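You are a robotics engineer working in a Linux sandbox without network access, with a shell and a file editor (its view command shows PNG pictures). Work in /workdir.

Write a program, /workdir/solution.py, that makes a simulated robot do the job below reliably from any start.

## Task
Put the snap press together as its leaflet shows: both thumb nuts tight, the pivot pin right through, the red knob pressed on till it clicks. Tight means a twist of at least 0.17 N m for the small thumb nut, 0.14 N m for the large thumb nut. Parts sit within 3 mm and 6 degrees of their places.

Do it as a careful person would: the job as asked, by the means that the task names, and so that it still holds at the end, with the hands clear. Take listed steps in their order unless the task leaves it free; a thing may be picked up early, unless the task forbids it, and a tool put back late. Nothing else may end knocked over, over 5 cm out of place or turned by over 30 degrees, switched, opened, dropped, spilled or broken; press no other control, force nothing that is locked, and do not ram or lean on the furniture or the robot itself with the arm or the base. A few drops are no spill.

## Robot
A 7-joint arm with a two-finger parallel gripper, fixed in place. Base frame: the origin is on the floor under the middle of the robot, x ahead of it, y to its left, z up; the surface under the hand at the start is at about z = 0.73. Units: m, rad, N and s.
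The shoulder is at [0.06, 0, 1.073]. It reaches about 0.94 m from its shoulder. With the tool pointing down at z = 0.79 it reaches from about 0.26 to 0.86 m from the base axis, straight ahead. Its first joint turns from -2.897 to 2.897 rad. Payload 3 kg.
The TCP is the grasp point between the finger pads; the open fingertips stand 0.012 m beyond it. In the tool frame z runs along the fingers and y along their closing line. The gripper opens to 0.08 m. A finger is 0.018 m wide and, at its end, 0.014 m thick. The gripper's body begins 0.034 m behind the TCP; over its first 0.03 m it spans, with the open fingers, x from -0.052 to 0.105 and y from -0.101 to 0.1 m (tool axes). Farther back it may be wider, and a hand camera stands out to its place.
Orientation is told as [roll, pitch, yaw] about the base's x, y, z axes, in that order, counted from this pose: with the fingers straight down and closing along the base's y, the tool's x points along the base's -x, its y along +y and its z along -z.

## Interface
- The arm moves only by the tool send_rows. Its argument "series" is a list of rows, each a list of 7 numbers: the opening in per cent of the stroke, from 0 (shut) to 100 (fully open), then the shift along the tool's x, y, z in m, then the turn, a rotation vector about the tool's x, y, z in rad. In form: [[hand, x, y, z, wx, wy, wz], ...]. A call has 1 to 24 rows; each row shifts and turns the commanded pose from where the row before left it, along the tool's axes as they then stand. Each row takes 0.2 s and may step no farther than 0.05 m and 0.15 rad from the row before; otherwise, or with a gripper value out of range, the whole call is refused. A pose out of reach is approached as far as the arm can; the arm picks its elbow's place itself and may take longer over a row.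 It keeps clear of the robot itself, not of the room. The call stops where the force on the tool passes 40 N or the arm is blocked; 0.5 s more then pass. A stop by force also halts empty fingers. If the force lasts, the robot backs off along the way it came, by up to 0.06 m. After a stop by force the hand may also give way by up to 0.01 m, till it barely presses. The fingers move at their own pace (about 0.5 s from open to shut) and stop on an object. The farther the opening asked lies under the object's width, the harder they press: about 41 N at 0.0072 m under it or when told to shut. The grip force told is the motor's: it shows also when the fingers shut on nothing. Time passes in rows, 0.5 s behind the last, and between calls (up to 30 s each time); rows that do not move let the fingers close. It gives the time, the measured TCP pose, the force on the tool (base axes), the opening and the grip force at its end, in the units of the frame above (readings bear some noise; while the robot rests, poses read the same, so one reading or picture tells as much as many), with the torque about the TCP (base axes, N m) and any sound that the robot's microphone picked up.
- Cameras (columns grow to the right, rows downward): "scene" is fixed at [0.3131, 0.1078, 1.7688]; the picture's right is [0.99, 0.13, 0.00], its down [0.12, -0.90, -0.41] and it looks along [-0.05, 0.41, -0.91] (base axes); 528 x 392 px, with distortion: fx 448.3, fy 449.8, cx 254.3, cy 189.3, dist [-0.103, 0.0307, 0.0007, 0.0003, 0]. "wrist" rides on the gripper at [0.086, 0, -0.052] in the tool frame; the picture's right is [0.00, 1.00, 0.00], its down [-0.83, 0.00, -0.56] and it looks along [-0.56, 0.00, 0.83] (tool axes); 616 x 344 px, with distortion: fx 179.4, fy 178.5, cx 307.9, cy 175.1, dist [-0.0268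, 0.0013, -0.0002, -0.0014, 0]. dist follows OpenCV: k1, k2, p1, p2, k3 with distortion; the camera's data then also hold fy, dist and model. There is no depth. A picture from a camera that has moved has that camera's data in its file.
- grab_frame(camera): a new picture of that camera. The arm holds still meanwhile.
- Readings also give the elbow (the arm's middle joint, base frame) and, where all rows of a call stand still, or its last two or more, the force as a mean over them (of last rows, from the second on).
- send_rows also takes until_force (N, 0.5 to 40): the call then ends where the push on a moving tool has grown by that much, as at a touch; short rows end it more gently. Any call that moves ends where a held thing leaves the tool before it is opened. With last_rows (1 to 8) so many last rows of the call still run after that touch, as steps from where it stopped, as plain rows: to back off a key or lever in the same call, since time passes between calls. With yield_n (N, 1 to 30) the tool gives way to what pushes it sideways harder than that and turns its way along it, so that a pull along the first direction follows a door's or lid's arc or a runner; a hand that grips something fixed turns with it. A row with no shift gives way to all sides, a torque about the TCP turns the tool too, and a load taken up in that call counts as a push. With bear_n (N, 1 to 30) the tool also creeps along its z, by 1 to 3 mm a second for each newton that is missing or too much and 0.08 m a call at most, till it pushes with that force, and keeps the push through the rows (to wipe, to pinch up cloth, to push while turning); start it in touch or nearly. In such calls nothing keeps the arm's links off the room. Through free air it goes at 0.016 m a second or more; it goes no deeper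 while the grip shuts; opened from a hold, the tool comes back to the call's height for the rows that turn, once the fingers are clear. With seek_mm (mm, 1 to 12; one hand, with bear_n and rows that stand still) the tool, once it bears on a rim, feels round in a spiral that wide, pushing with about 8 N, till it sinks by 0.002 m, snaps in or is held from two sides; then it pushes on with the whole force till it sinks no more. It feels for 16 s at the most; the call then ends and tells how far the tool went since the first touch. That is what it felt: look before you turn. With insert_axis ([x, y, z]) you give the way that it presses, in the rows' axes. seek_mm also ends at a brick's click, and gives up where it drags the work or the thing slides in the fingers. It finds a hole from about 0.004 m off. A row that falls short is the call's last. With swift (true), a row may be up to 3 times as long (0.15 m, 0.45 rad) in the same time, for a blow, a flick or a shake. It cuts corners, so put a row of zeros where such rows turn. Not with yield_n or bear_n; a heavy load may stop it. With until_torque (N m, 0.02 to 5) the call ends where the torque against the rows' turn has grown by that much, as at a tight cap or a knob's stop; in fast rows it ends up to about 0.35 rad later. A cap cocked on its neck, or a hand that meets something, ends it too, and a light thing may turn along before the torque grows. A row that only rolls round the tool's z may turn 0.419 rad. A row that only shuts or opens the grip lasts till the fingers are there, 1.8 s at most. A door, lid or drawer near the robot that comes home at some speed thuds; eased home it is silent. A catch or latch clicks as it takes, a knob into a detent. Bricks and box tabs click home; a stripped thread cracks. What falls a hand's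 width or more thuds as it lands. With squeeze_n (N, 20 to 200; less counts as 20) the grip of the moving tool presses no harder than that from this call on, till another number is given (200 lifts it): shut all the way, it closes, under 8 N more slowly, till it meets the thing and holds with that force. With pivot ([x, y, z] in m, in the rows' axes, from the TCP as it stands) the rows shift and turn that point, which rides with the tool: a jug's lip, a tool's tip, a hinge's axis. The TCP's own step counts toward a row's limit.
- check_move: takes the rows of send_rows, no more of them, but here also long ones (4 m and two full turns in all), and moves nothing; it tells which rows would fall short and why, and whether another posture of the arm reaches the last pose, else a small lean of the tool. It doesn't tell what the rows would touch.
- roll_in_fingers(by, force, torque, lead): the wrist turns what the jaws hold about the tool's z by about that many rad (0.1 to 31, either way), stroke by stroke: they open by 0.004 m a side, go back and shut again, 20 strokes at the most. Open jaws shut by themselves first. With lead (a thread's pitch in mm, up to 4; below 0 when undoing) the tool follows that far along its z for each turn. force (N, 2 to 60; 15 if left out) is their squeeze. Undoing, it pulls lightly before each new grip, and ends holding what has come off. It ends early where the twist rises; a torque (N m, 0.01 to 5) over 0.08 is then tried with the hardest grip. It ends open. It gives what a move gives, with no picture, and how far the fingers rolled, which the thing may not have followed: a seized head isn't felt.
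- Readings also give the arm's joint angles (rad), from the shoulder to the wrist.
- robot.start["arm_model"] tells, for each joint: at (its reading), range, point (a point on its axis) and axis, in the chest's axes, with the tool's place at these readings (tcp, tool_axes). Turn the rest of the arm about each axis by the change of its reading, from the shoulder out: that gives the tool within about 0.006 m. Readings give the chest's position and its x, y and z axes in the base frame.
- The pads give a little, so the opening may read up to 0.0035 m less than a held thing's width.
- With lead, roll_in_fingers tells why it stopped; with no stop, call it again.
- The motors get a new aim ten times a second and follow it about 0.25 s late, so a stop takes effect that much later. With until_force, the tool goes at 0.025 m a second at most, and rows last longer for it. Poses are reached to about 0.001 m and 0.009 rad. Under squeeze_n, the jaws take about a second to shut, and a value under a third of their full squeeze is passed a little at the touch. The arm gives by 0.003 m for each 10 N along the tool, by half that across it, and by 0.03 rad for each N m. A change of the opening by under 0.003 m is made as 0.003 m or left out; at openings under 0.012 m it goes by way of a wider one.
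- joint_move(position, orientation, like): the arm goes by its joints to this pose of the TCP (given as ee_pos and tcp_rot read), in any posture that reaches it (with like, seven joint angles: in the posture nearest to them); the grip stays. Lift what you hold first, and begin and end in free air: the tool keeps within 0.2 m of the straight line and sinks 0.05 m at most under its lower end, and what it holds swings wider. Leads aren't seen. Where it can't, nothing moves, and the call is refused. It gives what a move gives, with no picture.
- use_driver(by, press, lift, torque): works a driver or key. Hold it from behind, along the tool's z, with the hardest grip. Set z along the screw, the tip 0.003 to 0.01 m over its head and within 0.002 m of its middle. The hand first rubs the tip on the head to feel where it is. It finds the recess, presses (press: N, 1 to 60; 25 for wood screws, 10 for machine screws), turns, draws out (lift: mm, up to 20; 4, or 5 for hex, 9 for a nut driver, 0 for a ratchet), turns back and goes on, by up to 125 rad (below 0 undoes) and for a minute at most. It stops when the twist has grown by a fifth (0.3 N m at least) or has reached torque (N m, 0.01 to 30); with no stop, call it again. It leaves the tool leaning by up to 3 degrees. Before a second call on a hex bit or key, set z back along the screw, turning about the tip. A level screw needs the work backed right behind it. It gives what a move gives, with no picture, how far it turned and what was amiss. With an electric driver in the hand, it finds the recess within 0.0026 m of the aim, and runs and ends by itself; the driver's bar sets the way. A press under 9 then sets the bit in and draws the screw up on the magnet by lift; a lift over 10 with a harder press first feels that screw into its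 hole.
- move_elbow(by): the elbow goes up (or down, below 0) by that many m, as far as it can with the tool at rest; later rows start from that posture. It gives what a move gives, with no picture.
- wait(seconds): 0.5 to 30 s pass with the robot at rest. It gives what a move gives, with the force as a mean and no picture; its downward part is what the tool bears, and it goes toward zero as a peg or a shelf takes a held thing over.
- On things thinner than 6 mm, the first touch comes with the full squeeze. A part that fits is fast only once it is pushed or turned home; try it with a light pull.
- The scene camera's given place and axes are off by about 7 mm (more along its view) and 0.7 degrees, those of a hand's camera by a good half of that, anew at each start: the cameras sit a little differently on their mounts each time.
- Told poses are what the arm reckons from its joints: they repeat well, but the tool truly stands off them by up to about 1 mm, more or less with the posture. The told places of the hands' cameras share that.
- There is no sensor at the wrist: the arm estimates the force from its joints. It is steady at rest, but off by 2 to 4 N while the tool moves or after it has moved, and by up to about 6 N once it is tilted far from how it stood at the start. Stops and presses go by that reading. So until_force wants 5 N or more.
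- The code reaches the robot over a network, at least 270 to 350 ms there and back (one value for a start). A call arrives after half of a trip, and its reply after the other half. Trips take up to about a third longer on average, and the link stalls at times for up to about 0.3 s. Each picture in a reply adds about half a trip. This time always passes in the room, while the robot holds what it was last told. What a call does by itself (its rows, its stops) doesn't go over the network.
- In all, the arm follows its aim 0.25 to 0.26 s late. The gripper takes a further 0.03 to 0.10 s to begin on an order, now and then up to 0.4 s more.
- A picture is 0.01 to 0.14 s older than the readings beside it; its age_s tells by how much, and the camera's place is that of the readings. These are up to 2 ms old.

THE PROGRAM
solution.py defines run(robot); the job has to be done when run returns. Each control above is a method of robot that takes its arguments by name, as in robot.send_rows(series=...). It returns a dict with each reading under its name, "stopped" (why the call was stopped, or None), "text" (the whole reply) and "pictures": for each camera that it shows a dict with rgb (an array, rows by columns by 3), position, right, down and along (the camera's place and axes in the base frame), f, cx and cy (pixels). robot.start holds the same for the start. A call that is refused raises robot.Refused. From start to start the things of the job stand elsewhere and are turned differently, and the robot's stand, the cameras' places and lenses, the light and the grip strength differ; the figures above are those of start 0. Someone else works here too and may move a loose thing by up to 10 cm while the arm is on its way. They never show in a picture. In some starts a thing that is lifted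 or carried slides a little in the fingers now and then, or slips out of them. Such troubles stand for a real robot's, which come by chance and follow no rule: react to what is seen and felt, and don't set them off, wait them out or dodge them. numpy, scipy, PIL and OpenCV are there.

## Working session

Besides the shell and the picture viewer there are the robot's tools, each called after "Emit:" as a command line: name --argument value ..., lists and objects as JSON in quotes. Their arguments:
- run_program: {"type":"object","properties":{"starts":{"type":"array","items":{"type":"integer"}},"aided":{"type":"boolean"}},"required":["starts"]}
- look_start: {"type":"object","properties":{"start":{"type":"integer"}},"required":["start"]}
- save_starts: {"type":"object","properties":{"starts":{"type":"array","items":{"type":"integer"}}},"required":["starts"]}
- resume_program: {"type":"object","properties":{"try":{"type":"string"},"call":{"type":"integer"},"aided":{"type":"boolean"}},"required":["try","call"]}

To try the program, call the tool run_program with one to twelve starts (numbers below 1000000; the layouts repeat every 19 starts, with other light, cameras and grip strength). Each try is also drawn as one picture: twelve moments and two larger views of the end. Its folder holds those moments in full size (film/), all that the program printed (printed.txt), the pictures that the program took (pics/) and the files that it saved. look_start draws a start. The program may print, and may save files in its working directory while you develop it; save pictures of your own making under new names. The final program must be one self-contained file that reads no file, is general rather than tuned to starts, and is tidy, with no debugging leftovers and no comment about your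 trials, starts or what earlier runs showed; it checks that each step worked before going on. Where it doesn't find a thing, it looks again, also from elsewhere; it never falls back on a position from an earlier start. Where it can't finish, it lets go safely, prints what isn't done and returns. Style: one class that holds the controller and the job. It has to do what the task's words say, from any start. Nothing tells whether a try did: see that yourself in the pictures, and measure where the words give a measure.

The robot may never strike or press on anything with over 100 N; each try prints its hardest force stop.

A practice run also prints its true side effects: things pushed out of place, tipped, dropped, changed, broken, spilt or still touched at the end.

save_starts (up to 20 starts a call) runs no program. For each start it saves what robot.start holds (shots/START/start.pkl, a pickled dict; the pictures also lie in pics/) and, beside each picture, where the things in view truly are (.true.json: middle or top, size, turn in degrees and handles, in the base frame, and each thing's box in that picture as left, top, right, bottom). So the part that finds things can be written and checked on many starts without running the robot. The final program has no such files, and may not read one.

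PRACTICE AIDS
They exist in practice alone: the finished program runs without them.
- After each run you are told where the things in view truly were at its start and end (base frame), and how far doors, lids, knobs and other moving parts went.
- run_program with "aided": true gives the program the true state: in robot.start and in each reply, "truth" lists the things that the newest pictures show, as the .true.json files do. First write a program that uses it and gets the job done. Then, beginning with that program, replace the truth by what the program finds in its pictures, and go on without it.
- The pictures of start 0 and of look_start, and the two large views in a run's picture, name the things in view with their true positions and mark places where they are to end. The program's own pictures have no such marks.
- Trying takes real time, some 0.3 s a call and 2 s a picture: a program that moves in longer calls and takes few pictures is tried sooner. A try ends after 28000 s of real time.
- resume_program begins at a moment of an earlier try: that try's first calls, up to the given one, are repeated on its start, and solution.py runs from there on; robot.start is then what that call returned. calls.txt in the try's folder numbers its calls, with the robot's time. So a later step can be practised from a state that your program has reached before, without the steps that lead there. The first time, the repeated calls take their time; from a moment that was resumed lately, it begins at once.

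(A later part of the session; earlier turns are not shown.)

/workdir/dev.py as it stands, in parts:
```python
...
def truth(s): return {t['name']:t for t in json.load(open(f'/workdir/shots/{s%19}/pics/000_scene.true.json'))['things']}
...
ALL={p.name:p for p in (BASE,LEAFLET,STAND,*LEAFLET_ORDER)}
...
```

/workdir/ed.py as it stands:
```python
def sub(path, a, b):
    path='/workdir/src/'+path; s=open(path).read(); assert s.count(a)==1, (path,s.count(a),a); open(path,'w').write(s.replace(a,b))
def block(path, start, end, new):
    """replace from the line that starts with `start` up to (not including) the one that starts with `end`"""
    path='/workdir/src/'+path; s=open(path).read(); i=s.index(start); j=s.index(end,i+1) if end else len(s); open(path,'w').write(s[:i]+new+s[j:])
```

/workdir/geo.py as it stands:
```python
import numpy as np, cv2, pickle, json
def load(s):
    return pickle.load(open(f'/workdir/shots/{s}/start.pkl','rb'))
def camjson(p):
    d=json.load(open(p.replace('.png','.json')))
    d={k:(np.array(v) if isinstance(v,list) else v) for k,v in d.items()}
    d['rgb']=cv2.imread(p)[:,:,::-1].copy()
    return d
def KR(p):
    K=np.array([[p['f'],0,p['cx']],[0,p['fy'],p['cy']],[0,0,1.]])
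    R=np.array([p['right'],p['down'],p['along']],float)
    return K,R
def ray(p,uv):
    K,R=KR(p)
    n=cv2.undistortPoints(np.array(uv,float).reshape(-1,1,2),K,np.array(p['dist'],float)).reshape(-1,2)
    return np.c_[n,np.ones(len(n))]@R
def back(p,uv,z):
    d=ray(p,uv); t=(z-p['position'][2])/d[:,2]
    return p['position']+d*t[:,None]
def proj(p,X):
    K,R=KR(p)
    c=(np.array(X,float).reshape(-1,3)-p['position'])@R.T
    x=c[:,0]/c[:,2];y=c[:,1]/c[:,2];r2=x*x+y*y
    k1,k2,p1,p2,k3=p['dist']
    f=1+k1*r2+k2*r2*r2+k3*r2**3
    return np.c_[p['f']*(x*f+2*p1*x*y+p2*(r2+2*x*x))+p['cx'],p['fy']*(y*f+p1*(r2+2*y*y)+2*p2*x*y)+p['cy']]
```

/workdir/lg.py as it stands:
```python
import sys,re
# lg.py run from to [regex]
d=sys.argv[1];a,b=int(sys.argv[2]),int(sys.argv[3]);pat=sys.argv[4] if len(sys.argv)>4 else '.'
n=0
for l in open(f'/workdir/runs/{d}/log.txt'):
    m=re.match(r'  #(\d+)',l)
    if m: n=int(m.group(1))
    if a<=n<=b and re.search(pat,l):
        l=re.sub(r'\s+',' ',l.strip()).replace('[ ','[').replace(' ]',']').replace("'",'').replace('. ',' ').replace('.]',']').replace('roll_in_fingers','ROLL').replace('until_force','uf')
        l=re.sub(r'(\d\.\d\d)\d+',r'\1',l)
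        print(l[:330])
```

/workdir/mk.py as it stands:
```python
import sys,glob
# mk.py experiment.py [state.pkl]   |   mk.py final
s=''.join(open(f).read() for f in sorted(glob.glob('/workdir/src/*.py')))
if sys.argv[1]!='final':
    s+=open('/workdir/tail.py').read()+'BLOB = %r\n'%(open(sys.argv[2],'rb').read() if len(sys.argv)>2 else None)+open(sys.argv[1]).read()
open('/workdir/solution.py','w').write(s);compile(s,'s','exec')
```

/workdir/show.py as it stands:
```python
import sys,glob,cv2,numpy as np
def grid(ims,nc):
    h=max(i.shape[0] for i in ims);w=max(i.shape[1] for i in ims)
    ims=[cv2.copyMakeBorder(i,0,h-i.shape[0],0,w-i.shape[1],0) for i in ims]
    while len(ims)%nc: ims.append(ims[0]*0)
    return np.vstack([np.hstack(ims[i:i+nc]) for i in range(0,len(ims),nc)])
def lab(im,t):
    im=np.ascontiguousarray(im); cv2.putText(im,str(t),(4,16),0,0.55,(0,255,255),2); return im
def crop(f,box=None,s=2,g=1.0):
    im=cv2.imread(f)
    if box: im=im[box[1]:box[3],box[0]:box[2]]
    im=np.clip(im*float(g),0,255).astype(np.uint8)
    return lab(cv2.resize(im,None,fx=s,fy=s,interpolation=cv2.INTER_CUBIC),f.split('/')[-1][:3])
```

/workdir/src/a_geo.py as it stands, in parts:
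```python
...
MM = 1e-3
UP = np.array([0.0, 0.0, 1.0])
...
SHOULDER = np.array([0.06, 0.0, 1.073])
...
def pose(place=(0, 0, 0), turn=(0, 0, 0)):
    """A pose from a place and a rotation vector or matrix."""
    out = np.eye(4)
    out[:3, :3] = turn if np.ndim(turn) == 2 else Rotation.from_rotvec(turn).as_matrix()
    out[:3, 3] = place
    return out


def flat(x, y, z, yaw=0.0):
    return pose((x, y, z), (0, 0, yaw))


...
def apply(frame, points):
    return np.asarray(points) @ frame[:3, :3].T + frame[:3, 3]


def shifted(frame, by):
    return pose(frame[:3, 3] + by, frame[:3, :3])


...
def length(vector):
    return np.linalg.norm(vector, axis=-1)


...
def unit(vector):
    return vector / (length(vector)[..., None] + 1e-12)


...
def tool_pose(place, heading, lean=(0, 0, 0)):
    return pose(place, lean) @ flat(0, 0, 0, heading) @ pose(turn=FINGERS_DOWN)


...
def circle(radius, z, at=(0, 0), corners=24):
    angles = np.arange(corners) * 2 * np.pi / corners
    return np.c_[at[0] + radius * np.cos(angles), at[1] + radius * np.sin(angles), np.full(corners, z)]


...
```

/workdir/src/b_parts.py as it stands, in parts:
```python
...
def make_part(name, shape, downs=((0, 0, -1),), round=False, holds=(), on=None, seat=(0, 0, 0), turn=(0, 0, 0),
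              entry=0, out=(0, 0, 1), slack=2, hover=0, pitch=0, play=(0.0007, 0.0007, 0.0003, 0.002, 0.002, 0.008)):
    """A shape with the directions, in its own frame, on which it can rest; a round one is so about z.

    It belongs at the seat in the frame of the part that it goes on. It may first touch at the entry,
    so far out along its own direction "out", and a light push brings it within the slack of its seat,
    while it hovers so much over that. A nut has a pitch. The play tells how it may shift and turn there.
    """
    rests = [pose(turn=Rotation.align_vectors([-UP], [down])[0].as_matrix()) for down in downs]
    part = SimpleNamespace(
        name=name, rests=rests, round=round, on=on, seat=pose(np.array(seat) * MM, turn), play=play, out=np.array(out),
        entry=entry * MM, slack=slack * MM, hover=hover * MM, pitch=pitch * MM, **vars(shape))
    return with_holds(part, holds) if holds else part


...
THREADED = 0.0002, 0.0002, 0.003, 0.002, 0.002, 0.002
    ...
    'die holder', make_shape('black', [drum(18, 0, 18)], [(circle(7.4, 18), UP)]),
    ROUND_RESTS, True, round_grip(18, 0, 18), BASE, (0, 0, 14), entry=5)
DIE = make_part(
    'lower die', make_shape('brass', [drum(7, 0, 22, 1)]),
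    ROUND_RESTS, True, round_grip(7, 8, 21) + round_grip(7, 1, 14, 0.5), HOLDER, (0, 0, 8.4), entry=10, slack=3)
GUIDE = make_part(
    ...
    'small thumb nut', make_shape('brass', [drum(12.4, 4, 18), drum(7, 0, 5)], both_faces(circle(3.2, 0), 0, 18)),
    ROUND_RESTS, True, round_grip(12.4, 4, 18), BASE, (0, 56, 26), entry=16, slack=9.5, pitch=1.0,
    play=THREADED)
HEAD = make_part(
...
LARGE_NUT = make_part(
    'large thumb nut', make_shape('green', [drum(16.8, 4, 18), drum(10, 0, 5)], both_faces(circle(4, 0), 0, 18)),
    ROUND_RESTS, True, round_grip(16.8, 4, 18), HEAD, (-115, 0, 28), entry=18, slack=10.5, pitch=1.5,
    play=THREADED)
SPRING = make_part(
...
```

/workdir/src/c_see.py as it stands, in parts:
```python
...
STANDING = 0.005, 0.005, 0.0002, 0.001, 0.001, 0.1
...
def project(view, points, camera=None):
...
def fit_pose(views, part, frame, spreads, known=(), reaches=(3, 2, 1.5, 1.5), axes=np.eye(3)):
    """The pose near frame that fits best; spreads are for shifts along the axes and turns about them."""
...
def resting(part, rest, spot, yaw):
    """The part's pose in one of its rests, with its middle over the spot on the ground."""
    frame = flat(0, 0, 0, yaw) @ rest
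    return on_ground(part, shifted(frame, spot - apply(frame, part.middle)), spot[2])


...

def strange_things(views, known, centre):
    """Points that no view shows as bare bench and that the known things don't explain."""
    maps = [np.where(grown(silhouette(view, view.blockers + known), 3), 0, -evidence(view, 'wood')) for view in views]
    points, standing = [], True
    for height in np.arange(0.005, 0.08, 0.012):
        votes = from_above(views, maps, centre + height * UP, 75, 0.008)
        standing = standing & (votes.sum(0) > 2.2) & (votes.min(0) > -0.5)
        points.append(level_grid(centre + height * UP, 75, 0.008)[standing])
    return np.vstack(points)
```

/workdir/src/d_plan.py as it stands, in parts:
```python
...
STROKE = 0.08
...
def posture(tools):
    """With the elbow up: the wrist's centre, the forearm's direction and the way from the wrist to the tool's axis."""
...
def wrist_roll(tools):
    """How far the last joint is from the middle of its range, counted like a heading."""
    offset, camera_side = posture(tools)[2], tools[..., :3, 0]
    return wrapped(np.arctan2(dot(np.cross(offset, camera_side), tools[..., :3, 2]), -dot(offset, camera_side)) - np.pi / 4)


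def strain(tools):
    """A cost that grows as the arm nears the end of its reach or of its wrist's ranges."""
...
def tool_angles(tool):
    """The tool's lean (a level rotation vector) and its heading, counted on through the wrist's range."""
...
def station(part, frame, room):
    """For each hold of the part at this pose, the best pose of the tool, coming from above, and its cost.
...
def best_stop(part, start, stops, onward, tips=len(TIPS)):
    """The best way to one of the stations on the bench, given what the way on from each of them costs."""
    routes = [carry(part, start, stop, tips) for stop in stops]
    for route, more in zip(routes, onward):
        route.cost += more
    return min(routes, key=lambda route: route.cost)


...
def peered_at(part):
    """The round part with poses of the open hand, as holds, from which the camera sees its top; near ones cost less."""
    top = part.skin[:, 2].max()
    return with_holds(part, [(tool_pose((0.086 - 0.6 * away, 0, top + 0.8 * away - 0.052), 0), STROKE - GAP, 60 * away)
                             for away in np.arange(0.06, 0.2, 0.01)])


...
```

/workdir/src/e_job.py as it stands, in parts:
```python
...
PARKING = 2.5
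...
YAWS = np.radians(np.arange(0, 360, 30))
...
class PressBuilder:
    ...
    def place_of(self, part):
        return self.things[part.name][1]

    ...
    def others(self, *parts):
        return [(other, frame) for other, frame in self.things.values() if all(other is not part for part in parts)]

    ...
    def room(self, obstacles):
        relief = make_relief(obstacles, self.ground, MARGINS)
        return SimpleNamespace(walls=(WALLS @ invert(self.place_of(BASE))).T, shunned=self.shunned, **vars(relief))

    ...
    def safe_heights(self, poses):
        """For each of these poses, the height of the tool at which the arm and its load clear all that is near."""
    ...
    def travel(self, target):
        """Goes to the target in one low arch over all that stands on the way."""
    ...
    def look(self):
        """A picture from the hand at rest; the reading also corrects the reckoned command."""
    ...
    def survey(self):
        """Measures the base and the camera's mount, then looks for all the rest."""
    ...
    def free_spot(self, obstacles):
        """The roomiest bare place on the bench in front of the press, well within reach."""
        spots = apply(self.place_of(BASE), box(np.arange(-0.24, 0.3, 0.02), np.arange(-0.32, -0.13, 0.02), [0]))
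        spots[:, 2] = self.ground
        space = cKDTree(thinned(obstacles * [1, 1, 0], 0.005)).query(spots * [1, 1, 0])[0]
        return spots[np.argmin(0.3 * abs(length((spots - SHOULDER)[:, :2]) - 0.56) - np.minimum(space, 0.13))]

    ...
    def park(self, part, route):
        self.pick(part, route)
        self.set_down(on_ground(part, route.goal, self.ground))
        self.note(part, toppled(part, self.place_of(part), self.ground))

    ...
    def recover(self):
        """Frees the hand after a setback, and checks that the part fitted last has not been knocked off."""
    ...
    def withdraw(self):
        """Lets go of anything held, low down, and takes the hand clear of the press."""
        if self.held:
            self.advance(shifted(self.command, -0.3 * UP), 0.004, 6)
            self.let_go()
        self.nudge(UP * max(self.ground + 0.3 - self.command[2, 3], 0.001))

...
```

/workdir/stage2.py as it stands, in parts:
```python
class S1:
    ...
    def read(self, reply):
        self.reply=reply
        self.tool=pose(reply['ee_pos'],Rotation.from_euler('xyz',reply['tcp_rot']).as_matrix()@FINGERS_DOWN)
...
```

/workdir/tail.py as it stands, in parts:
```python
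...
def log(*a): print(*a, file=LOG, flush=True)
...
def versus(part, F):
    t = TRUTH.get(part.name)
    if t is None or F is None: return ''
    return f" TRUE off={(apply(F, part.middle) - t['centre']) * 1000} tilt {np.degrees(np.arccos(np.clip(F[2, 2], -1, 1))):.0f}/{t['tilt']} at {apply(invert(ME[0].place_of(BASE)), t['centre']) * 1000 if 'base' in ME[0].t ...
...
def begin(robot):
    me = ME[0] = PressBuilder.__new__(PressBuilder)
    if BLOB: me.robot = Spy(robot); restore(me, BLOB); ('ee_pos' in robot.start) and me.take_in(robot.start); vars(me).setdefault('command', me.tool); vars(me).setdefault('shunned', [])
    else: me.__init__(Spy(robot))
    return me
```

```bash
cd /workdir && python3 - <<'E'
exec(open('ed.py').read())
sub('b_parts.py',"""entry=0, out=(0, 0, 1), slack=2, hover=0, pitch=0, play=(0.0007, 0.0007, 0.0003, 0.002, 0.002, 0.008)):""",
"""entry=0, out=(0, 0, 1), slack=2, hover=0, pitch=0, play=(0.0007, 0.0007, 0.0003, 0.002, 0.002, 0.008), mark=None):""")
sub('b_parts.py',"""The play tells how it may shift and turn there.
""","""The play tells how it may shift and turn there.
    Ends that look alike differ by a mark: the radii between which one has a step, its contrast, and whether that is the top.
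""")
sub('b_parts.py',"out=np.array(out),\n","out=np.array(out), mark=mark,\n")
sub('b_parts.py',"BASE, (0, 0, 14), entry=5)","BASE, (0, 0, 14), entry=5, mark=(3, 12, 0.35, True))")
sub('b_parts.py',"entry=10, slack=3)","entry=10, slack=3,\n    mark=(1, 5.5, 0.14, True))")
sub('b_parts.py',"pitch=1.0,\n    play=THREADED)","pitch=1.0,\n    play=THREADED, mark=(5, 10, 0.14, False))")
sub('b_parts.py',"pitch=1.5,\n    play=THREADED)","pitch=1.5,\n    play=THREADED, mark=(6, 13, 0.13, False))")
sub('c_see.py',"def strange_things(",'''def top_is_up(view, part, frame):
    """Whether the upper face of a standing part shows its top's look: a step in brightness along the radius, or none."""
    inner, outer, contrast, on_top = part.mark
    radii = np.linspace(inner, outer, 16)
    points = np.array([circle(radius, part.skin[:, 2].max() / MM) for radius in radii]) * MM
    light = map_coordinates(view.tints[..., 2], project(view, apply(frame, points)).transpose(2, 0, 1)[::-1], order=1)
    steps = np.ptp(light - np.outer(radii, np.polyfit(radii, light, 1)[0]), axis=0)
    return (np.percentile(steps, 80) > contrast) == on_top


def strange_things(''')
E
cat > x6.py <<'E'
def run(robot):
    me = begin(robot)
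    me.survey()
    def peer(part, label):
        frame, peered = me.place_of(part), peered_at(part)
        if frame[2, 2] < 0: frame = frame @ flat(0, 0, part.skin[:, 2].max()) @ pose(turn=(np.pi, 0, 0))
        poses = station(peered, frame, me.room(me.obstacles(part)))
        me.opening = STROKE
        k = np.argmin(poses.costs + peered.costs)
        for turn in (0, 1.0):
            tool = flat(*frame[:3, 3], turn) @ shifted(poses.tools[k], -frame[:3, 3])
            if turn and me.safe_heights([tool])[0] - tool[2, 3] > 0.045: continue
            me.travel(tool)
            view = me.look()
            frame, _ = fit_pose([view], part, frame, STANDING, me.others(part))
            log(f'== PEER {part.name} {label} look {NCALL[0]} k={k} up={top_is_up(view, part, frame)} {versus(part, frame)}')
    def move(part, rest):
        obstacles = me.obstacles(part); room, spot = me.room(obstacles), me.free_spot(obstacles)
        stops = [station(part, resting(part, r, spot, yaw), room) for r in part.rests[:3] for yaw in (YAWS[:1] if abs(r[2, 2]) > 0.99 else YAWS)]
        onward = [0 if s.frame[2, 2] < -0.9 else 100 for s in stops]
        for _ in range(2):
            onward = [min(cost, PARKING + best_stop(part, stop, stops, onward).cost) for stop, cost in zip(stops, onward)]
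        route = best_stop(part, station(part, me.place_of(part), room), stops, onward)
        log('move', route.cost)
        me.park(part, route)
    for part in (DIE, LARGE_NUT):
        try:
            peer(part, 'upright')
            for _ in range(4):
                if me.place_of(part)[2, 2] > -0.9: move(part, None)
            peer(part, 'flipped')
        except RuntimeError as e:
            log(' !!', e); me.recover()
    me.withdraw()
E
python3 mk.py x6.py
```

```text
(no output)
```

Emit:
run_program --starts '[3,10,11,8]' --aided true

```text
start 3: the program ran to its end; ended at 215 s after 92 calls; force stops 0; side effects: none; picture: runs/022_start3/film.png
truly, at the start (base frame, m): die holder middle [0.349, 0.675, 0.74], turned 163.0 degrees; lower die middle [0.646, 0.496, 0.741], turned -35.0 degrees; hem guide middle [0.256, 0.648, 0.743], turned -79.0 degrees; press head middle [0.371, 0.811, 0.774], turned 119.0 degrees; return spring middle [0.46, 0.714, 0.743], turned 149.0 degrees; press ram middle [0.399, 0.502, 0.772], turned -33.0 degrees; press lever middle [0.467, 0.322, 0.745], turned -168.0 degrees; pivot pin middle [0.725, 0.363, 0.76], turned -10.0 degrees; small thumb nut middle [0.353, 0.416, 0.739], turned -83.0 degrees; large thumb nut middle [0.442, 0.457, 0.739], turned 149.0 degrees; palm knob middle [0.618, 0.31, 0.743], turned 45.0 degrees
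truly, at the end (base frame, m):

start 10: the program ran to its end; ended at 200 s after 87 calls; force stops 1, the hardest at 40 N; side effects: none; picture: runs/022_start10/film.png
truly, at the start (base frame, m): die holder middle [0.331, 0.63, 0.74], turned -85.0 degrees; lower die middle [0.467, 0.373, 0.741], turned 61.0 degrees; hem guide middle [0.22, 0.667, 0.743], turned 137.0 degrees; press head middle [0.33, 0.733, 0.774], turned -39.0 degrees; return spring middle [0.459, 0.706, 0.743], turned 9.0 degrees; press ram middle [0.756, 0.308, 0.772], turned 167.0 degrees; press lever middle [0.53, 0.261, 0.745], turned -131.0 degrees; pivot pin middle [0.762, 0.406, 0.76], turned -26.0 degrees; small thumb nut middle [0.43, 0.404, 0.739], turned 148.0 degrees; large thumb nut middle [0.361, 0.308, 0.739], turned -27.0 degrees; palm knob middle [0.604, 0.431, 0.743], turned 90.0 degrees
truly, at the end (base frame, m): die holder middle [0.331, 0.63, 0.74], turned -85.0 degrees; lower die middle [0.467, 0.373, 0.741], turned 61.0 degrees; hem guide middle [0.22, 0.667, 0.743], turned 137.0 degrees; press head middle [0.33, 0.733, 0.774], turned -39.0 degrees; return spring middle [0.459, 0.706, 0.743], turned 9.0 degrees; press ram middle [0.756, 0.308, 0.772], turned 167.0 degrees; press lever middle [0.53, 0.261, 0.745], turned -131.0 degrees; pivot pin middle [0.762, 0.406, 0.76], turned -26.0 degrees; small thumb nut middle [0.429, 0.404, 0.739], turned 148.0 degrees; large thumb nut middle [0.283, 0.487, 0.739], turned -42.0 degrees; palm knob middle [0.604, 0.431, 0.743], turned 90.0 degrees

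start 11: the program ran to its end; ended at 185 s after 88 calls; force stops 0; side effects: none; picture: runs/022_start11/film.png
truly, at the start (base frame, m): die holder middle [0.176, 0.515, 0.74], turned 80.0 degrees; lower die middle [0.41, 0.508, 0.741], turned 61.0 degrees; hem guide middle [0.161, 0.654, 0.743], turned -103.0 degrees; press head middle [0.402, 0.667, 0.774], turned -103.0 degrees; return spring middle [0.533, 0.331, 0.743], turned 150.0 degrees; press ram middle [0.751, 0.421, 0.772], turned 82.0 degrees; press lever middle [0.682, 0.208, 0.745], turned 136.0 degrees; pivot pin middle [0.672, 0.327, 0.76], turned -33.0 degrees; small thumb nut middle [0.398, 0.456, 0.739], turned 62.0 degrees; large thumb nut middle [0.472, 0.394, 0.739], turned -169.0 degrees; palm knob middle [0.415, 0.269, 0.743], turned 7.0 degrees
truly, at the end (base frame, m): die holder middle [0.176, 0.515, 0.74], turned 80.0 degrees; lower die middle [0.584, 0.097, 0.737], turned 30.0 degrees; hem guide middle [0.161, 0.654, 0.743], turned -103.0 degrees; press head middle [0.402, 0.667, 0.774], turned -103.0 degrees; return spring middle [0.536, 0.266, 0.743], turned 148.0 degrees; press ram middle [0.751, 0.421, 0.772], turned 82.0 degrees; press lever middle [0.682, 0.208, 0.745], turned 136.0 degrees; pivot pin middle [0.672, 0.327, 0.76], turned -33.0 degrees; small thumb nut middle [0.398, 0.456, 0.739], turned 62.0 degrees; large thumb nut middle [0.61, 0.213, 0.739], turned 177.0 degrees; palm knob middle [0.415, 0.269, 0.743], turned 7.0 degrees; tool stand middle [0.65, 0.342, 0.753], turned -33.0 degrees; cone holder middle [0.774, 0.053, 0.75], turned -45.0 degrees; cone seat middle [0.843, 0.19, 0.735], turned -45.0 degrees

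start 8: the program ran to its end; ended at 203 s after 90 calls; force stops 0; side effects: none; picture: runs/022_start8/film.png
truly, at the start (base frame, m): die holder middle [0.457, 0.063, 0.74], turned -58.0 degrees; lower die middle [0.716, 0.297, 0.741], turned 74.0 degrees; hem guide middle [0.775, 0.134, 0.743], turned 115.0 degrees; press head middle [0.548, 0.255, 0.774], turned -19.0 degrees; return spring middle [0.68, -0.245, 0.743], turned -118.0 degrees; press ram middle [0.619, -0.013, 0.772], turned 80.0 degrees; press lever middle [0.549, -0.225, 0.745], turned 175.0 degrees; pivot pin middle [0.774, -0.231, 0.76], turned -70.0 degrees; small thumb nut middle [0.666, 0.153, 0.739], turned -108.0 degrees; large thumb nut middle [0.544, -0.107, 0.739], turned 6.0 degrees; palm knob middle [0.612, -0.082, 0.743], turned 14.0 degrees
truly, at the end (base frame, m): die holder middle [0.457, 0.063, 0.74], turned -58.0 degrees; lower die middle [0.506, -0.342, 0.741], turned -96.0 degrees; hem guide middle [0.775, 0.134, 0.743], turned 115.0 degrees; press head middle [0.548, 0.255, 0.774], turned -19.0 degrees; return spring middle [0.68, -0.245, 0.743], turned -118.0 degrees; press ram middle [0.619, -0.013, 0.772], turned 80.0 degrees; press lever middle [0.549, -0.225, 0.745], turned 175.0 degrees; pivot pin middle [0.774, -0.231, 0.76], turned -70.0 degrees; small thumb nut middle [0.666, 0.153, 0.739], turned -108.0 degrees; large thumb nut middle [0.544, -0.107, 0.739], turned 6.0 degrees; palm knob middle [0.612, -0.082, 0.743], turned 14.0 degrees; cone holder middle [0.585, -0.51, 0.75], turned -90.0 degrees; cone holder middle [0.585, -0.578, 0.75], turned -90.0 degrees; tool stand middle [0.765, -0.206, 0.753], turned -70.0 degrees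; cone seat middle [0.73, -0.462, 0.735], turned -90.0 degrees; cone seat middle [0.685, -0.54, 0.735], turned -90.0 degrees
```

```bash
cd /workdir; for s in 3 10 11 8; do echo -- $s; grep -E 'PEER|!!|move|search.*(lower die|large)|fit leaflet' runs/022_start$s/log.txt | sed -E 's/ +/ /g' | grep -v 'fit leaflet s=0.[0-3]' | cut -c1-200; done
```

```text
-- 3
 fit leaflet s=0.43 d(tool)=[10.81 6.83 -0. ] r=[-0. 0. -2.8] -> [-7.51 -3.35 0.02][-0. 0. 2.8]
 fit leaflet s=0.40 d(tool)=[-18.31 6.77 -0. ] r=[-0. 0. -2.7] -> [-6.67 -3.31 -0. ][-0. 0. 2.7]
 fit leaflet s=0.40 d(tool)=[ 0.48 4.4 -0. ] r=[-0. 0. -2.8] -> [42.39 -0.85 0.01][-0. 0. 2.8]
 fit leaflet s=0.44 d(tool)=[ 7.12 2.61 -0. ] r=[-0. 0. -2.8] -> [79.06 0.95 0.02][-0. 0. 2.8]
 fit leaflet s=0.60 d(tool)=[22.03 0.13 -0.01] r=[-0. -0. -3.1] -> [125.25 3.85 0.03][-0. 0. 3.1]
 fit leaflet s=0.60 d(tool)=[-7.98 0.11 -0.01] r=[-0. -0. -3.1] -> [125.25 3.87 0.01][-0. 0. 3.1]
 fit leaflet s=0.42 d(tool)=[ 1.13 -1.69 -0. ] r=[-0. -0. -2.9] -> [163.51 5.4 0.01][-0. 0. 2.9]
 search large thumb nut 2.88 [ -25.64 -138.77 -0.5 ][-0. -0. 45.1] 0.3s TRUE off=[ 0.13 0.35 -0.2 ] tilt 0/0 at [ -25.49 -139.1 8.69]
 search lower die 2.59 [91.12 32.52 -0.38][-0. -0. 45.1] 0.2s TRUE off=[-0.13 -0.36 -0.11] tilt 0/0 at [90.95 32.88 10.73]
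== PEER lower die upright look 37 k=0 up=True TRUE off=[ 0.54 -0.26 -0.07] tilt 0/0 at [90.95 32.88 10.73]
== PEER lower die upright look 40 k=0 up=True TRUE off=[ 0.47 -0.06 -0.07] tilt 0/0 at [90.95 32.88 10.73]
move 20.136537409044585
 !! park lower die the lower die has something in the way of the fingers
 !! the lower die has something in the way of the fingers
== PEER large thumb nut upright look 50 k=0 up=True TRUE off=[ 0.32 0.87 -0.17] tilt 0/0 at [ -25.49 -139.1 8.69]
move 14.80741059982151
move 6.3177852920957385
== PEER large thumb nut flipped look 88 k=0 up=False TRUE off=[-0.86 -0.03 -1.08] tilt 0/177 at [ 280.82 -239.81 9.98]
== PEER large thumb nut flipped look 91 k=0 up=False TRUE off=[-1.32 -0.33 -0.97] tilt 0/177 at [ 280.82 -239.81 9.98]
-- 10
 fit leaflet s=0.43 d(tool)=[ 15.28 -15.3 0.01] r=[0. 0. 1.1] -> [-49.53 14.05 0. ][-0. 0. -1.1]
 fit leaflet s=0.43 d(tool)=[-14.62 -15.32 0.13] r=[0. 0. 1.1] -> [-49.46 14.05 0. ][-0. 0. -1.1]
 fit leaflet s=0.44 d(tool)=[ -3.25 -14.48 0.08] r=[0. 0. 1.1] -> [-7.79 13.29 0. ][-0. 0. -1.1]
 fit leaflet s=0.42 d(tool)=[ 14.88 -13.54 0. ] r=[0. 0. 1.] -> [40.4 12.38 0. ][-0. 0. -1.]
 fit leaflet s=0.43 d(tool)=[ 8.39 -13.15 0.03] r=[0. 0. 1.] -> [64.29 12.07 0. ][-0. 0. -1.]
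 fit leaflet s=0.55 d(tool)=[ -3.81 -12.88 0.07] r=[0. 0. 0.6] -> [83.51 12.16 0.01][-0. 0. -0.6]
 fit leaflet s=0.44 d(tool)=[-11.91 -12.52 0.11] r=[0. 0. 0.8] -> [104.52 11.57 0. ][-0. 0. -0.8]
 fit leaflet s=0.41 d(tool)=[ -1.08 -11.96 0.06] r=[0. 0. 0.8] -> [145.57 11.08 0. ][-0. 0. -0.8]
 search large thumb nut 2.86 [ 22.85 -252.13 -0.57][ 0. -0. 45.] 0.3s TRUE off=[-0.05 -0.14 -0.17] tilt 0/0 at [ 22.79 -252. 8.59]
 search lower die 2.36 [ 51.15 -131.3 -0.49][ 0. 0. 45.] 0.2s TRUE off=[-0.56 0.21 -0.09] tilt 0/0 at [ 51.7 -131.06 10.6 ]
== PEER lower die upright look 36 k=0 up=True TRUE off=[-0.54 0.3 0.08] tilt 0/0 at [ 51.7 -131.06 10.6 ]
 !! the way is blocked: stopped in row 14: the force on the tool passed its limit at 40 N (the readings are from after the stop); the commanded pose is now the measured one
== PEER large thumb nut upright look 43 k=0 up=True TRUE off=[ 0.14 0.08 -0.17] tilt 0/0 at [ 22.79 -252. 8.59]
== PEER large thumb nut upright look 46 k=0 up=True TRUE off=[-0.15 0.1 -0.08] tilt 0/0 at [ 22.79 -252. 8.59]
move 14.811884131982605
move 6.317563337489184
== PEER large thumb nut flipped look 83 k=0 up=False TRUE off=[ 0.09 -0.67 -0. ] tilt 0/180 at [-158.99 -180.7 8.6 ]
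== PEER large thumb nut flipped look 86 k=0 up=False TRUE off=[ 0.51 -0.6 0.25] tilt 0/180 at [-158.99 -180.7 8.6 ]
-- 11
 fit leaflet s=0.58 d(tool)=[ 2. 8.49 -0. ] r=[-0. 0. -2.5] -> [-47.2 -5.3 0.02][-0. 0. 2.5]
 fit leaflet s=0.68 d(tool)=[15.54 6.68 -0. ] r=[-0. -0. -2.6] -> [-3.3 -3.37 0.04][-0. 0. 2.6]
 fit leaflet s=0.68 d(tool)=[-14.47 6.65 -0. ] r=[-0. -0. -2.6] -> [-3.31 -3.35 0. ][-0. 0. 2.6]
 fit leaflet s=0.55 d(tool)=[ 9.05 4.13 -0. ] r=[-0. -0. -2.5] -> [49.71 -0.98 0.03][-0. 0. 2.5]
 fit leaflet s=0.53 d(tool)=[-1.63 3.28 -0. ] r=[-0. -0. -2.6] -> [69.24 -0.07 0.01][-0. 0. 2.6]
 fit leaflet s=0.51 d(tool)=[ 0.61 1.83 -0. ] r=[-0. -0. -2.6] -> [101.69 1.45 0.02][-0. 0. 2.6]
 fit leaflet s=0.45 d(tool)=[ 4.64 0.4 -0. ] r=[-0. -0. -2.5] -> [135.28 2.74 0.02][-0. 0. 2.5]
 fit leaflet s=0.55 d(tool)=[ 6.68 -1.1 -0. ] r=[-0. -0. -2.5] -> [167.48 4.29 0.02][-0. 0. 2.5]
 search large thumb nut 2.97 [ -10.44 -112.68 -0.67][-0.1 -0.1 45. ] 0.2s TRUE off=[ 0.21 0.21 -0.11] tilt 0/0 at [ -10.45 -112.97 8.44]
 search lower die 2.31 [-134.89 -75.59 -0.6 ][-0.1 -0. 45. ] 0.2s TRUE off=[0.49 0.47 0.12] tilt 0/0 at [-134.92 -76.26 10.28]
== PEER lower die upright look 36 k=0 up=True TRUE off=[0.56 0.27 0.17] tilt 0/0 at [-134.92 -76.26 10.28]
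move 20.138755320378273
move 10.645327963592708
 !! track lower die the lower die is not where it was
 !! park lower die the lower die is not where it was
 !! the lower die is not where it was
== PEER large thumb nut upright look 61 k=1 up=True TRUE off=[-0.04 0.02 -0.13] tilt 0/0 at [ -10.45 -112.97 8.44]
== PEER large thumb nut upright look 64 k=1 up=True TRUE off=[-0.3 -0.07 -0.19] tilt 0/0 at [ -10.45 -112.97 8.44]
move 14.943740690882183
move 8.767915651767915
 !! track large thumb nut the large thumb nut is not where it was
 !! park large thumb nut the large thumb nut is not where it was
 !! the large thumb nut is not where it was
-- 8
 fit leaflet s=0.48 d(tool)=[-11.8 1.55 -0.01] r=[-0. -0. -1.9] -> [-63.54 0.84 -0. ][-0. -0. 1.9]
 fit leaflet s=0.51 d(tool)=[-1.84 0.23 -0. ] r=[-0. -0. -2.] -> [-23.35 2.23 0.02][-0. -0. 2.]
 fit leaflet s=0.47 d(tool)=[15.06 -1.39 -0. ] r=[-0. -0. -2.] -> [23.48 3.81 0.04][-0. -0. 2.]
 fit leaflet s=0.47 d(tool)=[ 6.01 -2.12 0. ] r=[-0. -0. -2.] -> [44.58 4.6 0.03][-0. -0. 2.]
 fit leaflet s=0.51 d(tool)=[-2.7 -2.83 0. ] r=[-0. -0. -2.2] -> [66.46 5.5 0.02][-0. -0. 2.2]
 fit leaflet s=0.47 d(tool)=[-10.91 -3.65 0. ] r=[-0. -0. -2.1] -> [87.92 6.22 0.01][-0. -0. 2.1]
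 fit leaflet s=0.44 d(tool)=[-0.15 -5.13 0.01] r=[-0. -0. -2.1] -> [128.76 7.72 0.03][-0. -0. 2.1]
 fit leaflet s=0.40 d(tool)=[-1.53 -6.5 0.01] r=[-0. -0. -2.4] -> [158.58 9.46 0.03][-0. -0. 2.4]
 search large thumb nut 2.83 [ 42.35 -181.13 -0.82][ 0. -0.2 90.1] 0.3s TRUE off=[-0.17 0.16 -0.15] tilt 0/0 at [ 42.49 -180.98 8.33]
 search lower die 2.56 [-362.02 -9.09 -0.99][ 0. -0.1 90.1] 0.2s TRUE off=[ 0.33 0.33 -0.06] tilt 0/0 at [-361.7 -9.44 10.07]
== PEER lower die upright look 35 k=0 up=True TRUE off=[-0.22 0.03 -0.08] tilt 0/0 at [-361.7 -9.44 10.07]
== PEER lower die upright look 38 k=0 up=True TRUE off=[-0.46 -0.11 -0.03] tilt 0/0 at [-361.7 -9.44 10.07]
move 19.871439402494843
move 8.817372848830141
== PEER lower die flipped look 75 k=0 up=False TRUE off=[-0.26 0.4 -0.07] tilt 0/180 at [ 277.54 -218.71 10.6 ]
== PEER lower die flipped look 78 k=0 up=False TRUE off=[-0.69 0.07 0.06] tilt 0/180 at [ 277.54 -218.71 10.6 ]
== PEER large thumb nut upright look 81 k=0 up=True TRUE off=[ 0.28 -0.19 -0.11] tilt 0/0 at [ 42.49 -180.98 8.33]
move 16.35577788123821
 !! park large thumb nut the large thumb nut has something in the way of the fingers
 !! the large thumb nut has something in the way of the fingers
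```

```bash
cd /workdir && python3 lg.py 022_start3 40 47; echo; python3 lg.py 022_start8 81 88; echo; python3 lg.py 022_start11 37 58
```

```text
#41 t108 18 p=[94.23 24.49 80.43] F=[0.7 0.3 0.6] Tz=0.24 w=23.9/0
fit lower die s=0.84 d(tool)=[-0.24 0.18 0.12] r=[0 0 -0] -> [90.83 32.67 -0.37][-0 -0 45.1]
colour 0.85
track lower die TRUE off=[-0.23 -0.06 -0.1] tilt 0/0 at [90.95 32.88 10.73]
#44 t111 2 p=[93.82 26.61 57.83] F=[-0 0.1 -0.2] Tz=0.13 w=23.9/0
#45 t113 7 {uf: 7} p=[94.48 26.24 32.93] F=[0.6 -0.5 0.6] Tz=0.30 w=23.9/0
advance -> 7.0
!! park lower die the lower die has something in the way of the fingers
!! the lower die has something in the way of the fingers
== recover state 45
#46 t115 3 p=[94.48 26.39 33.23] F=[0.4 -0.4 0.5] Tz=0.31 w=23.9/0
#47 t116 4 p=[94.51 26.19 82.73] F=[0.2 -0.4 -1.3] Tz=0.10 w=23.9/0

#82 t189 24 p=[56.69 -176.59 79.16] F=[-0.3 -0.3 -0.2] Tz=-0.04 w=43.5/0
#83 t190 15 p=[53.39 -177.4 80.76] F=[-0.8 -0.6 -1.5] Tz=-0.02 w=43.5/0 out of reach, approached as far as the arm can: row 3 (row 3: joint 6 at its end (1 is at the shoulder); short by 0.00 m and 0.10 rad)
fit large thumb nut s=0.90 d(tool)=[0.38 0.04 0.11] r=[-0 0 -0] -> [42.75 -181.18 -0.84][0 -0.2 90.1]
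colour 0.91
track large thumb nut TRUE off=[-0.22 -0.24 -0.18] tilt 0/0 at [42.49 -180.98 8.33]
#86 t194 6 p=[51.89 -177 80.65] F=[-0.7 -0.7 -0.6] Tz=0.02 w=43.5/0 out of reach, approached as far as the arm can: row 1 (row 1: joint 6 at its end (1 is at the shoulder); short by 0.00 m and 0.07 rad)
#87 t196 7 {uf: 7} p=[37.5 -165.79 64.05] F=[0.2 -1.4 1] Tz=0.03 w=43.5/0
advance -> 48.1
!! park large thumb nut the large thumb nut has something in the way of the fingers
!! the large thumb nut has something in the way of the fingers
== recover state 87
#88 t197 3 p=[37.6 -165.89 64.05] F=[0.2 -1.3 1.1] Tz=0.03 w=43.5/0

#37 t94 16 p=[-140.21 -83.45 60.58] F=[2.1 -1 -1.4] Tz=0.38 w=23.6/0
fit lower die s=0.77 d(tool)=[-0.04 -0.21 -0.07] r=[0 0 0] -> [-135.11 -75.56 -0.6][-0.1 -0 45]
colour 0.83
track lower die TRUE off=[0.36 0.65 0.13] tilt 0/0 at [-134.92 -76.26 10.28]
#40 t96 1 p=[-139.83 -84.52 45.28] F=[2.3 -1.4 -1.7] Tz=0.40 w=23.6/0
#41 t99 7 {uf: 7} p=[-140.16 -83.75 20.88] F=[1.5 0.1 -0.2] Tz=0.37 w=23.6/0
advance -> 0.2
fit lower die s=0.70 d(tool)=[0.02 -0.11 0.03] r=[-0 -0 -0] -> [-135.19 -75.47 -0.6][-0.1 -0 45]
colour 0.86
track lower die TRUE off=[0.37 0.76 0.12] tilt 0/0 at [-134.92 -76.26 10.28]
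#44 t102 3 p=[-140.16 -83.75 21.08] F=[1.6 0.1 -0.1] Tz=0.39 w=12.7/27
#45 t104 3 p=[-140.19 -84.16 50.08] F=[0.8 0.1 -1.8] Tz=0.03 w=12.7/27
#46 t110 24 p=[268.93 -235.92 54.23] F=[1.2 0.5 -0.7] Tz=0.01 w=12.7/27
#47 t112 3 p=[287.89 -242.42 49.56] F=[2 0.6 -1] Tz=0.03 w=12.7/27
refit lower die s=0.63 d=[0.04 0.17 0.08] r=[0 -0 0] -> [268.97 -237.62 36.36][0.3 80.7 -24.9] 0.2s
#50 t116 6 {uf: 7} p=[288.42 -242.65 26.36] F=[2.5 0.2 0.5] Tz=0.27 w=12.7/27
advance -> 0.3
#51 t119 12 {uf: 6} p=[289.13 -242.51 18.06] F=[1.5 -0.5 0.1] Tz=0.17 w=12.4/27 stopped in row 12: TOUCH
advance -> -2.0
#52 t120 3 p=[288.07 -242.72 18.16] F=[1.5 -0.4 -0.2] Tz=0.17 w=22.6/0
#53 t122 3 p=[288.46 -242.85 53.06] F=[2.5 -1.3 -0.6] Tz=-0.14 w=22.6/0
move 10.64
== park lower die state 53
#54 t126 13 p=[269.57 -236.56 56.03] F=[1.5 -2.1 -2] Tz=0.31 w=22.6/0
fit lower die s=0.72 d(tool)=[-0.41 -1.96 -0.42] r=[-2.3 0 2.3] -> [271.4 -235.17 6.94][2.9 90.9 -26.1]
colour -0.27
!! track lower die the lower die is not where it was
!! park lower die the lower die is not where it was
!! the lower die is not where it was
== recover state 56
#57 t129 3 p=[269.5 -236.63 55.93] F=[1.5 -2.1 -2] Tz=0.31 w=22.6/0
#58 t130 4 p=[269.02 -236.89 105.33] F=[1.1 -1.6 -1.7] Tz=0.31 w=22.6/0
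```

```bash
cd /workdir && python3 lg.py 022_start3 34 41 | cut -c1-300; grep -h 'out of reach' runs/02[12]*/log.txt runs/017*/log.txt | sed -E 's/.*out of reach/OOR/' | sed -E 's/row [0-9]+/row/g; s/[0-9]\.[0-9]+/N/g' | cut -c1-200 | sort | uniq -c | sort -rn | head; head -c 600 runs/022_start8/calls.txt; python3 - <<'E'
import pickle
s=pickle.load(open('/workdir/shots/8/start.pkl','rb'));print(s['arm_model']['range'],s['arm_model']['at'])
E
grep -n '^8[1-7]' runs/022_start8/calls.txt | cut -c1-400
```

```text
#34 t93 24 p=[113.85 17.08 52.15] F=[0.2 -0.4 -0.3] Tz=0.09 w=80.0/0
#35 t95 6 p=[139.05 19.79 16.57] F=[0.9 0.5 0.6] Tz=0.09 w=80.0/0
fit lower die s=0.91 d(tool)=[-0.25 0.64 -0.04] r=[0 0 0] -> [91.53 33.07 -0.34][-0 -0 45.1]
== PEER lower die upright look 37 k=0 up=True TRUE off=[0.54 -0.26 -0.07] tilt 0/0 at [90.95 32.88 10.73]
#38 t101 14 p=[128.14 63.7 46.75] F=[1.2 -0.6 0.1] Tz=0.07 w=80.0/0 out of reach, approached as far as the arm can: row 13 (row 13: the arm is stretched; short by 0.01 m and 0.0 rad)
fit lower die s=0.85 d(tool)=[0.09 0.2 -0] r=[-0 0 0] -> [91.33 33.16 -0.34][-0 -0 45.1]
== PEER lower die upright look 40 k=0 up=True TRUE off=[0.47 -0.06 -0.07] tilt 0/0 at [90.95 32.88 10.73]
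move 20.13
== park lower die state 40
#41 t108 18 p=[94.23 24.49 80.43] F=[0.7 0.3 0.6] Tz=0.24 w=23.9/0
fit lower die s=0.84 d(tool)=[-0.24 0.18 0.12] r=[0 0 -0] -> [90.83 32.67 -0.37][-0 -0 45.1]
colour 0.85
track lower die TRUE off=[-0.23 -0.06 -0.1] tilt 0/0 at [90.95 32.88 10.73]
      6 OOR, approached as far as the arm can: row (row: joint 6 at its end (1 is at the shoulder); short by N m and N rad)
      2 OOR, approached as far as the arm can: row (row: joint 2, 5 at its end (1 is at the shoulder); short by N m and N rad) stops so far: 1
      1 OOR, approached as far as the arm can: row (row: the arm is stretched; short by N m and N rad)
1 0.2 s grab_frame
2 6.6 s send_rows
3 8.0 s wait
4 8.3 s grab_frame
5 13.0 s send_rows
6 14.4 s wait
7 14.7 s grab_frame
8 19.2 s send_rows
9 20.5 s wait
10 20.9 s grab_frame
11 26.0 s send_rows
12 27.3 s wait
13 27.7 s grab_frame
14 31.6 s send_rows
15 32.9 s wait
16 33.3 s grab_frame
17 37.5 s send_rows
18 38.9 s wait
19 39.2 s grab_frame
20 43.9 s send_rows
21 45.2 s wait
22 45.6 s grab_frame
23 50.1 s send_rows
24 51.4 s wait
25 51.8 s grab_frame
26 56.4 s send_rows
27 57.8 s wait
28 58.1 s grab_frame
29 66.0 s send_rows
30 69.4 s send_rows
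31 73.2 s send_rows
32 75.0 s send_rows
33 88.8 [[-2.86234, 2.86234], [-1.72788, 1.72788], [-2.86234, 2.86234], [0.10472, 3.03687], [-2.86234, 2.86234], [-0.57596, 3.12414], [-3.64774, 2.07694]] [0.12147, -0.75869, -0.05742, 2.60176, -0.04119, 1.29818, 0.09041]
81:81 182.0 s grab_frame
82:82 188.7 s send_rows
83:83 190.3 s send_rows
84:84 191.8 s wait
85:85 192.2 s grab_frame
86:86 193.5 s send_rows
87:87 195.8 s send_rows
```

```bash
cd /workdir && grep -n 'out of reach' runs/02[12]*/log.txt runs/017*/log.txt | sed -E 's/ +/ /g' | cut -c1-130; cat > t23.py <<'E'
exec(open('dev.py').read())
for r,n in (('022_start8',81),('022_start8',85)):
    st=pickle.load(open(f'runs/{r}/look_{n:04d}.pkl','rb'))[0]
    for k in ('tool','command'):
        T=st[k];w,f,o=posture(T);l,h=tool_angles(T)
        print(k,T[:3,3],'lean',np.degrees(l),'heading',np.degrees(h),'bend',np.arccos(f@T[:3,2]),'roll',wrist_roll(T),'strain',strain(T),'f',f,'z',T[:3,2], 'stretch',length(w-SHOULDER))
E
python3 t23.py
```

```text
runs/021_start1/log.txt:114: #81 t267 2 p=[-332.98 -264.92 58.07] F=[-2.1 1.9 -0.2] Tz=0.20 w=44.8/0 out of reach, approached as f
runs/021_start1/log.txt:115: #82 t268 7 {'until_force': 7} p=[-331.99 -264.4 49.36] F=[-1.6 2. -0.2] Tz=0.23 w=44.8/0 out of reach
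runs/022_start11/log.txt:101: #76 t164 20 p=[ 168.48 -197.63 77.6 ] F=[ 2.1 -0.4 -1. ] Tz=0.13 w=33.2/27 out of reach, approached 
runs/022_start11/log.txt:103: #79 t167 18 {'until_force': 7} p=[ 172.79 -196.85 79.7 ] F=[ 2.1 -0.1 -1.8] Tz=0.13 w=33.2/26 out of
runs/022_start11/log.txt:106: #81 t170 3 p=[ 166.92 -198.34 83.9 ] F=[ 1.8 -0.1 -1.4] Tz=0.05 w=43.1/0 out of reach, approached as
runs/022_start11/log.txt:109: #82 t172 24 p=[ 167.13 -197.84 83.9 ] F=[ 1.8 0.4 -1.4] Tz=0.25 w=43.1/0 out of reach, approached as
runs/022_start3/log.txt:45: #38 t101 14 p=[128.14 63.7 46.75] F=[ 1.2 -0.6 0.1] Tz=0.07 w=80.0/0 out of reach, approached as far a
runs/022_start8/log.txt:104: #83 t190 15 p=[ 53.39 -177.4 80.76] F=[-0.8 -0.6 -1.5] Tz=-0.02 w=43.5/0 out of reach, approached as 
runs/022_start8/log.txt:108: #86 t194 6 p=[ 51.89 -177. 80.65] F=[-0.7 -0.7 -0.6] Tz=0.02 w=43.5/0 out of reach, approached as far
tool [ 0.57 -0.15  0.74] lean [-0.01 -0.21  0.  ] heading -60.10310082169861 bend 0.31262750498740177 roll -1.5442278261258877 strain 0.47540718755518546 f [ 0.3  -0.09 -0.95] z [ 0. -0. -1.] stretch 0.45851010425093397
command [ 0.57 -0.15  0.74] lean [-0.01 -0.1   0.  ] heading -60.05155036887974 bend 0.3158814823280195 roll -1.544942468126317 strain 0.4628900803296344 f [ 0.3  -0.09 -0.95] z [ 0. -0. -1.] stretch 0.4587850924544723
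tool [ 0.55 -0.12  0.81] lean [-18.73 -32.2    0.  ] heading 82.14606832800669 bend 0.2606707390425401 roll -1.3071583961875666 strain 0.6964301247470999 f [ 0.38 -0.12 -0.92] z [ 0.52 -0.3  -0.8 ] stretch 0.4241583146206247
command [ 0.54 -0.11  0.8 ] lean [-25.73 -38.38   0.  ] heading 114.91756397474033 bend 0.502442995022324 roll -0.9898368375679434 strain 0.028360970191570876 f [ 0.33 -0.07 -0.94] z [ 0.6  -0.4  -0.69] stretch 0.40454886948634255
```

```bash
cd /workdir && cat > t23.py <<'E'
exec(open('dev.py').read())
for z in (0.745,0.85):
  for r in (0.3,0.35,0.4,0.45,0.5,0.55,0.6,0.7,0.8):
    T=tool_pose((r,0,z),0.8);w,f,o=posture(T)
    print(z,r,'bend %.2f'%np.arccos(f@T[:3,2]),'o',o,'strain %.2f'%strain(T))
# reached poses in 021: signed
rows=[]
for f in glob.glob('runs/02[12]*/look_*.pkl'):
    st=pickle.load(open(f,'rb'))[0];T=st['tool'];w,fo,o=posture(T)
    side=unit(np.cross(w-SHOULDER,UP));neutral=np.cross(side,fo)
    e=unit(T[:3,2]-(T[:3,2]@fo)*fo)
    rows.append((np.arccos(np.clip(fo@T[:3,2],-1,1)),abs(np.arctan2(e@side,-e@neutral)),length((st['command']-T)[:3].ravel())))
rows=np.array(rows);print(np.histogram2d(rows[:,0],rows[:,1],[[0,.2,.4,.55,.7,1,3],[0,.5,1,1.4,1.8,2.2,2.6,3.2]])[0].astype(int))
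E
python3 t23.py
```

```text
0.745 0.3 bend 0.29 o [1. 0. 0.] strain 52.84
0.745 0.35 bend 0.16 o [1. 0. 0.] strain 52.10
0.745 0.4 bend 0.05 o [1. 0. 0.] strain 52.14
0.745 0.45 bend 0.05 o [1. 0. 0.] strain 52.02
0.745 0.5 bend 0.15 o [1. 0. 0.] strain 51.31
0.745 0.55 bend 0.24 o [1. 0. 0.] strain 0.77
0.745 0.6 bend 0.34 o [1. 0. 0.] strain 0.36
0.745 0.7 bend 0.55 o [1. 0. 0.] strain 0.00
0.745 0.8 bend 0.82 o [1. 0. 0.] strain 0.00
0.85 0.3 bend 0.32 o [1. 0. 0.] strain 54.86
0.85 0.35 bend 0.30 o [1. 0. 0.] strain 52.44
0.85 0.4 bend 0.32 o [1. 0. 0.] strain 0.88
0.85 0.45 bend 0.36 o [1. 0. 0.] strain 0.29
0.85 0.5 bend 0.41 o [1. 0. 0.] strain 0.15
0.85 0.55 bend 0.47 o [1. 0. 0.] strain 0.05
0.85 0.6 bend 0.54 o [1. 0. 0.] strain 0.00
0.85 0.7 bend 0.71 o [1. 0. 0.] strain 0.00
0.85 0.8 bend 0.94 o [1. 0. 0.] strain 0.00
[[  1   0   0   0   0   0   0]
 [ 94  18   0   0   0   1   6]
 [210  14   7   2   0   2   7]
 [309  29   8   3   0   2   1]
 [963  11   4   9   8   2   1]
 [319  21   9   0   1   1   0]]
```

```bash
cd /workdir && grep -n -A14 'def strain' src_old/*.py | cut -c1-190; cat > t23.py <<'E'
exec(open('dev.py').read())
rows=[]
for f in glob.glob('runs/01[5-7]*/look_*.pkl'):
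    st=pickle.load(open(f,'rb'))[0];T=st['tool'];w,fo,o=posture(T)
    side=unit(np.cross(w-SHOULDER,UP));neutral=np.cross(side,fo)
    e=unit(T[:3,2]-(T[:3,2]@fo)*fo)
    rows.append((np.arccos(np.clip(fo@T[:3,2],-1,1)),abs(np.arctan2(e@side,-e@neutral)),length((st['command']-T)[:3].ravel())))
rows=np.array(rows);print(np.histogram2d(rows[:,0],rows[:,1],[[0,.2,.4,.55,.7,1,3],[0,.5,1,1.4,1.8,2.2,2.6,3.2]])[0].astype(int))
rs=[]
for s in range(19):
    rs+=[np.hypot(*t['centre'][:2]) for n,t in truth(s).items() if n in ALL]
print(np.percentile(rs,[0,2,5,10,25,50,75,95,100]))
E
python3 t23.py
```

```text
src_old/d_plan.py:62:def strain(tools, shoulder):
src_old/d_plan.py-63-    """A cost that grows as the arm nears the end of its reach or of its wrist's ranges."""
src_old/d_plan.py-64-    fingers, camera_side = tools[..., :3, 2], tools[..., :3, 0]
src_old/d_plan.py-65-    wrist, forearm, offset = posture(tools, shoulder)
src_old/d_plan.py-66-    stretch = length(wrist - shoulder)
src_old/d_plan.py-67-    roll = np.arctan2(dot(np.cross(offset, camera_side), fingers), -dot(offset, camera_side))
src_old/d_plan.py-68-    roll = abs((roll + 0.75 * np.pi) % (2 * np.pi) - np.pi)
src_old/d_plan.py-69-    bend = np.arccos(np.clip(dot(forearm, fingers), -1, 1))
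src_old/d_plan.py-70-    nearness = np.array([(stretch - 0.685) / 0.032, (0.3 - stretch) / 0.07, (roll - 2.3) / 0.42, (0.55 - bend) / 0.35])
src_old/d_plan.py-71-    return (np.maximum(nearness, 0) ** 2 + OUT_OF_REACH * (nearness > 1)).sum(0) + 0.01 * roll
src_old/d_plan.py-72-
src_old/d_plan.py-73-
src_old/d_plan.py-74-def station(part, frame, obstacles, ground, shoulder, shunned=()):
src_old/d_plan.py-75-    """For each hold of the part at this pose, the best pose of the tool, coming from above, and its cost.
src_old/d_plan.py-76-
[[  0   0   0   0   0   0   0]
 [116   6   2   0   0   0   2]
 [175   1   0   0   0   0   0]
 [200   0   0   0   0   0   0]
 [644  11   0   0   0   0   0]
 [255   6   0   0   0   0   0]]
[0.39 0.46 0.49 0.52 0.58 0.65 0.76 0.85 0.92]
```

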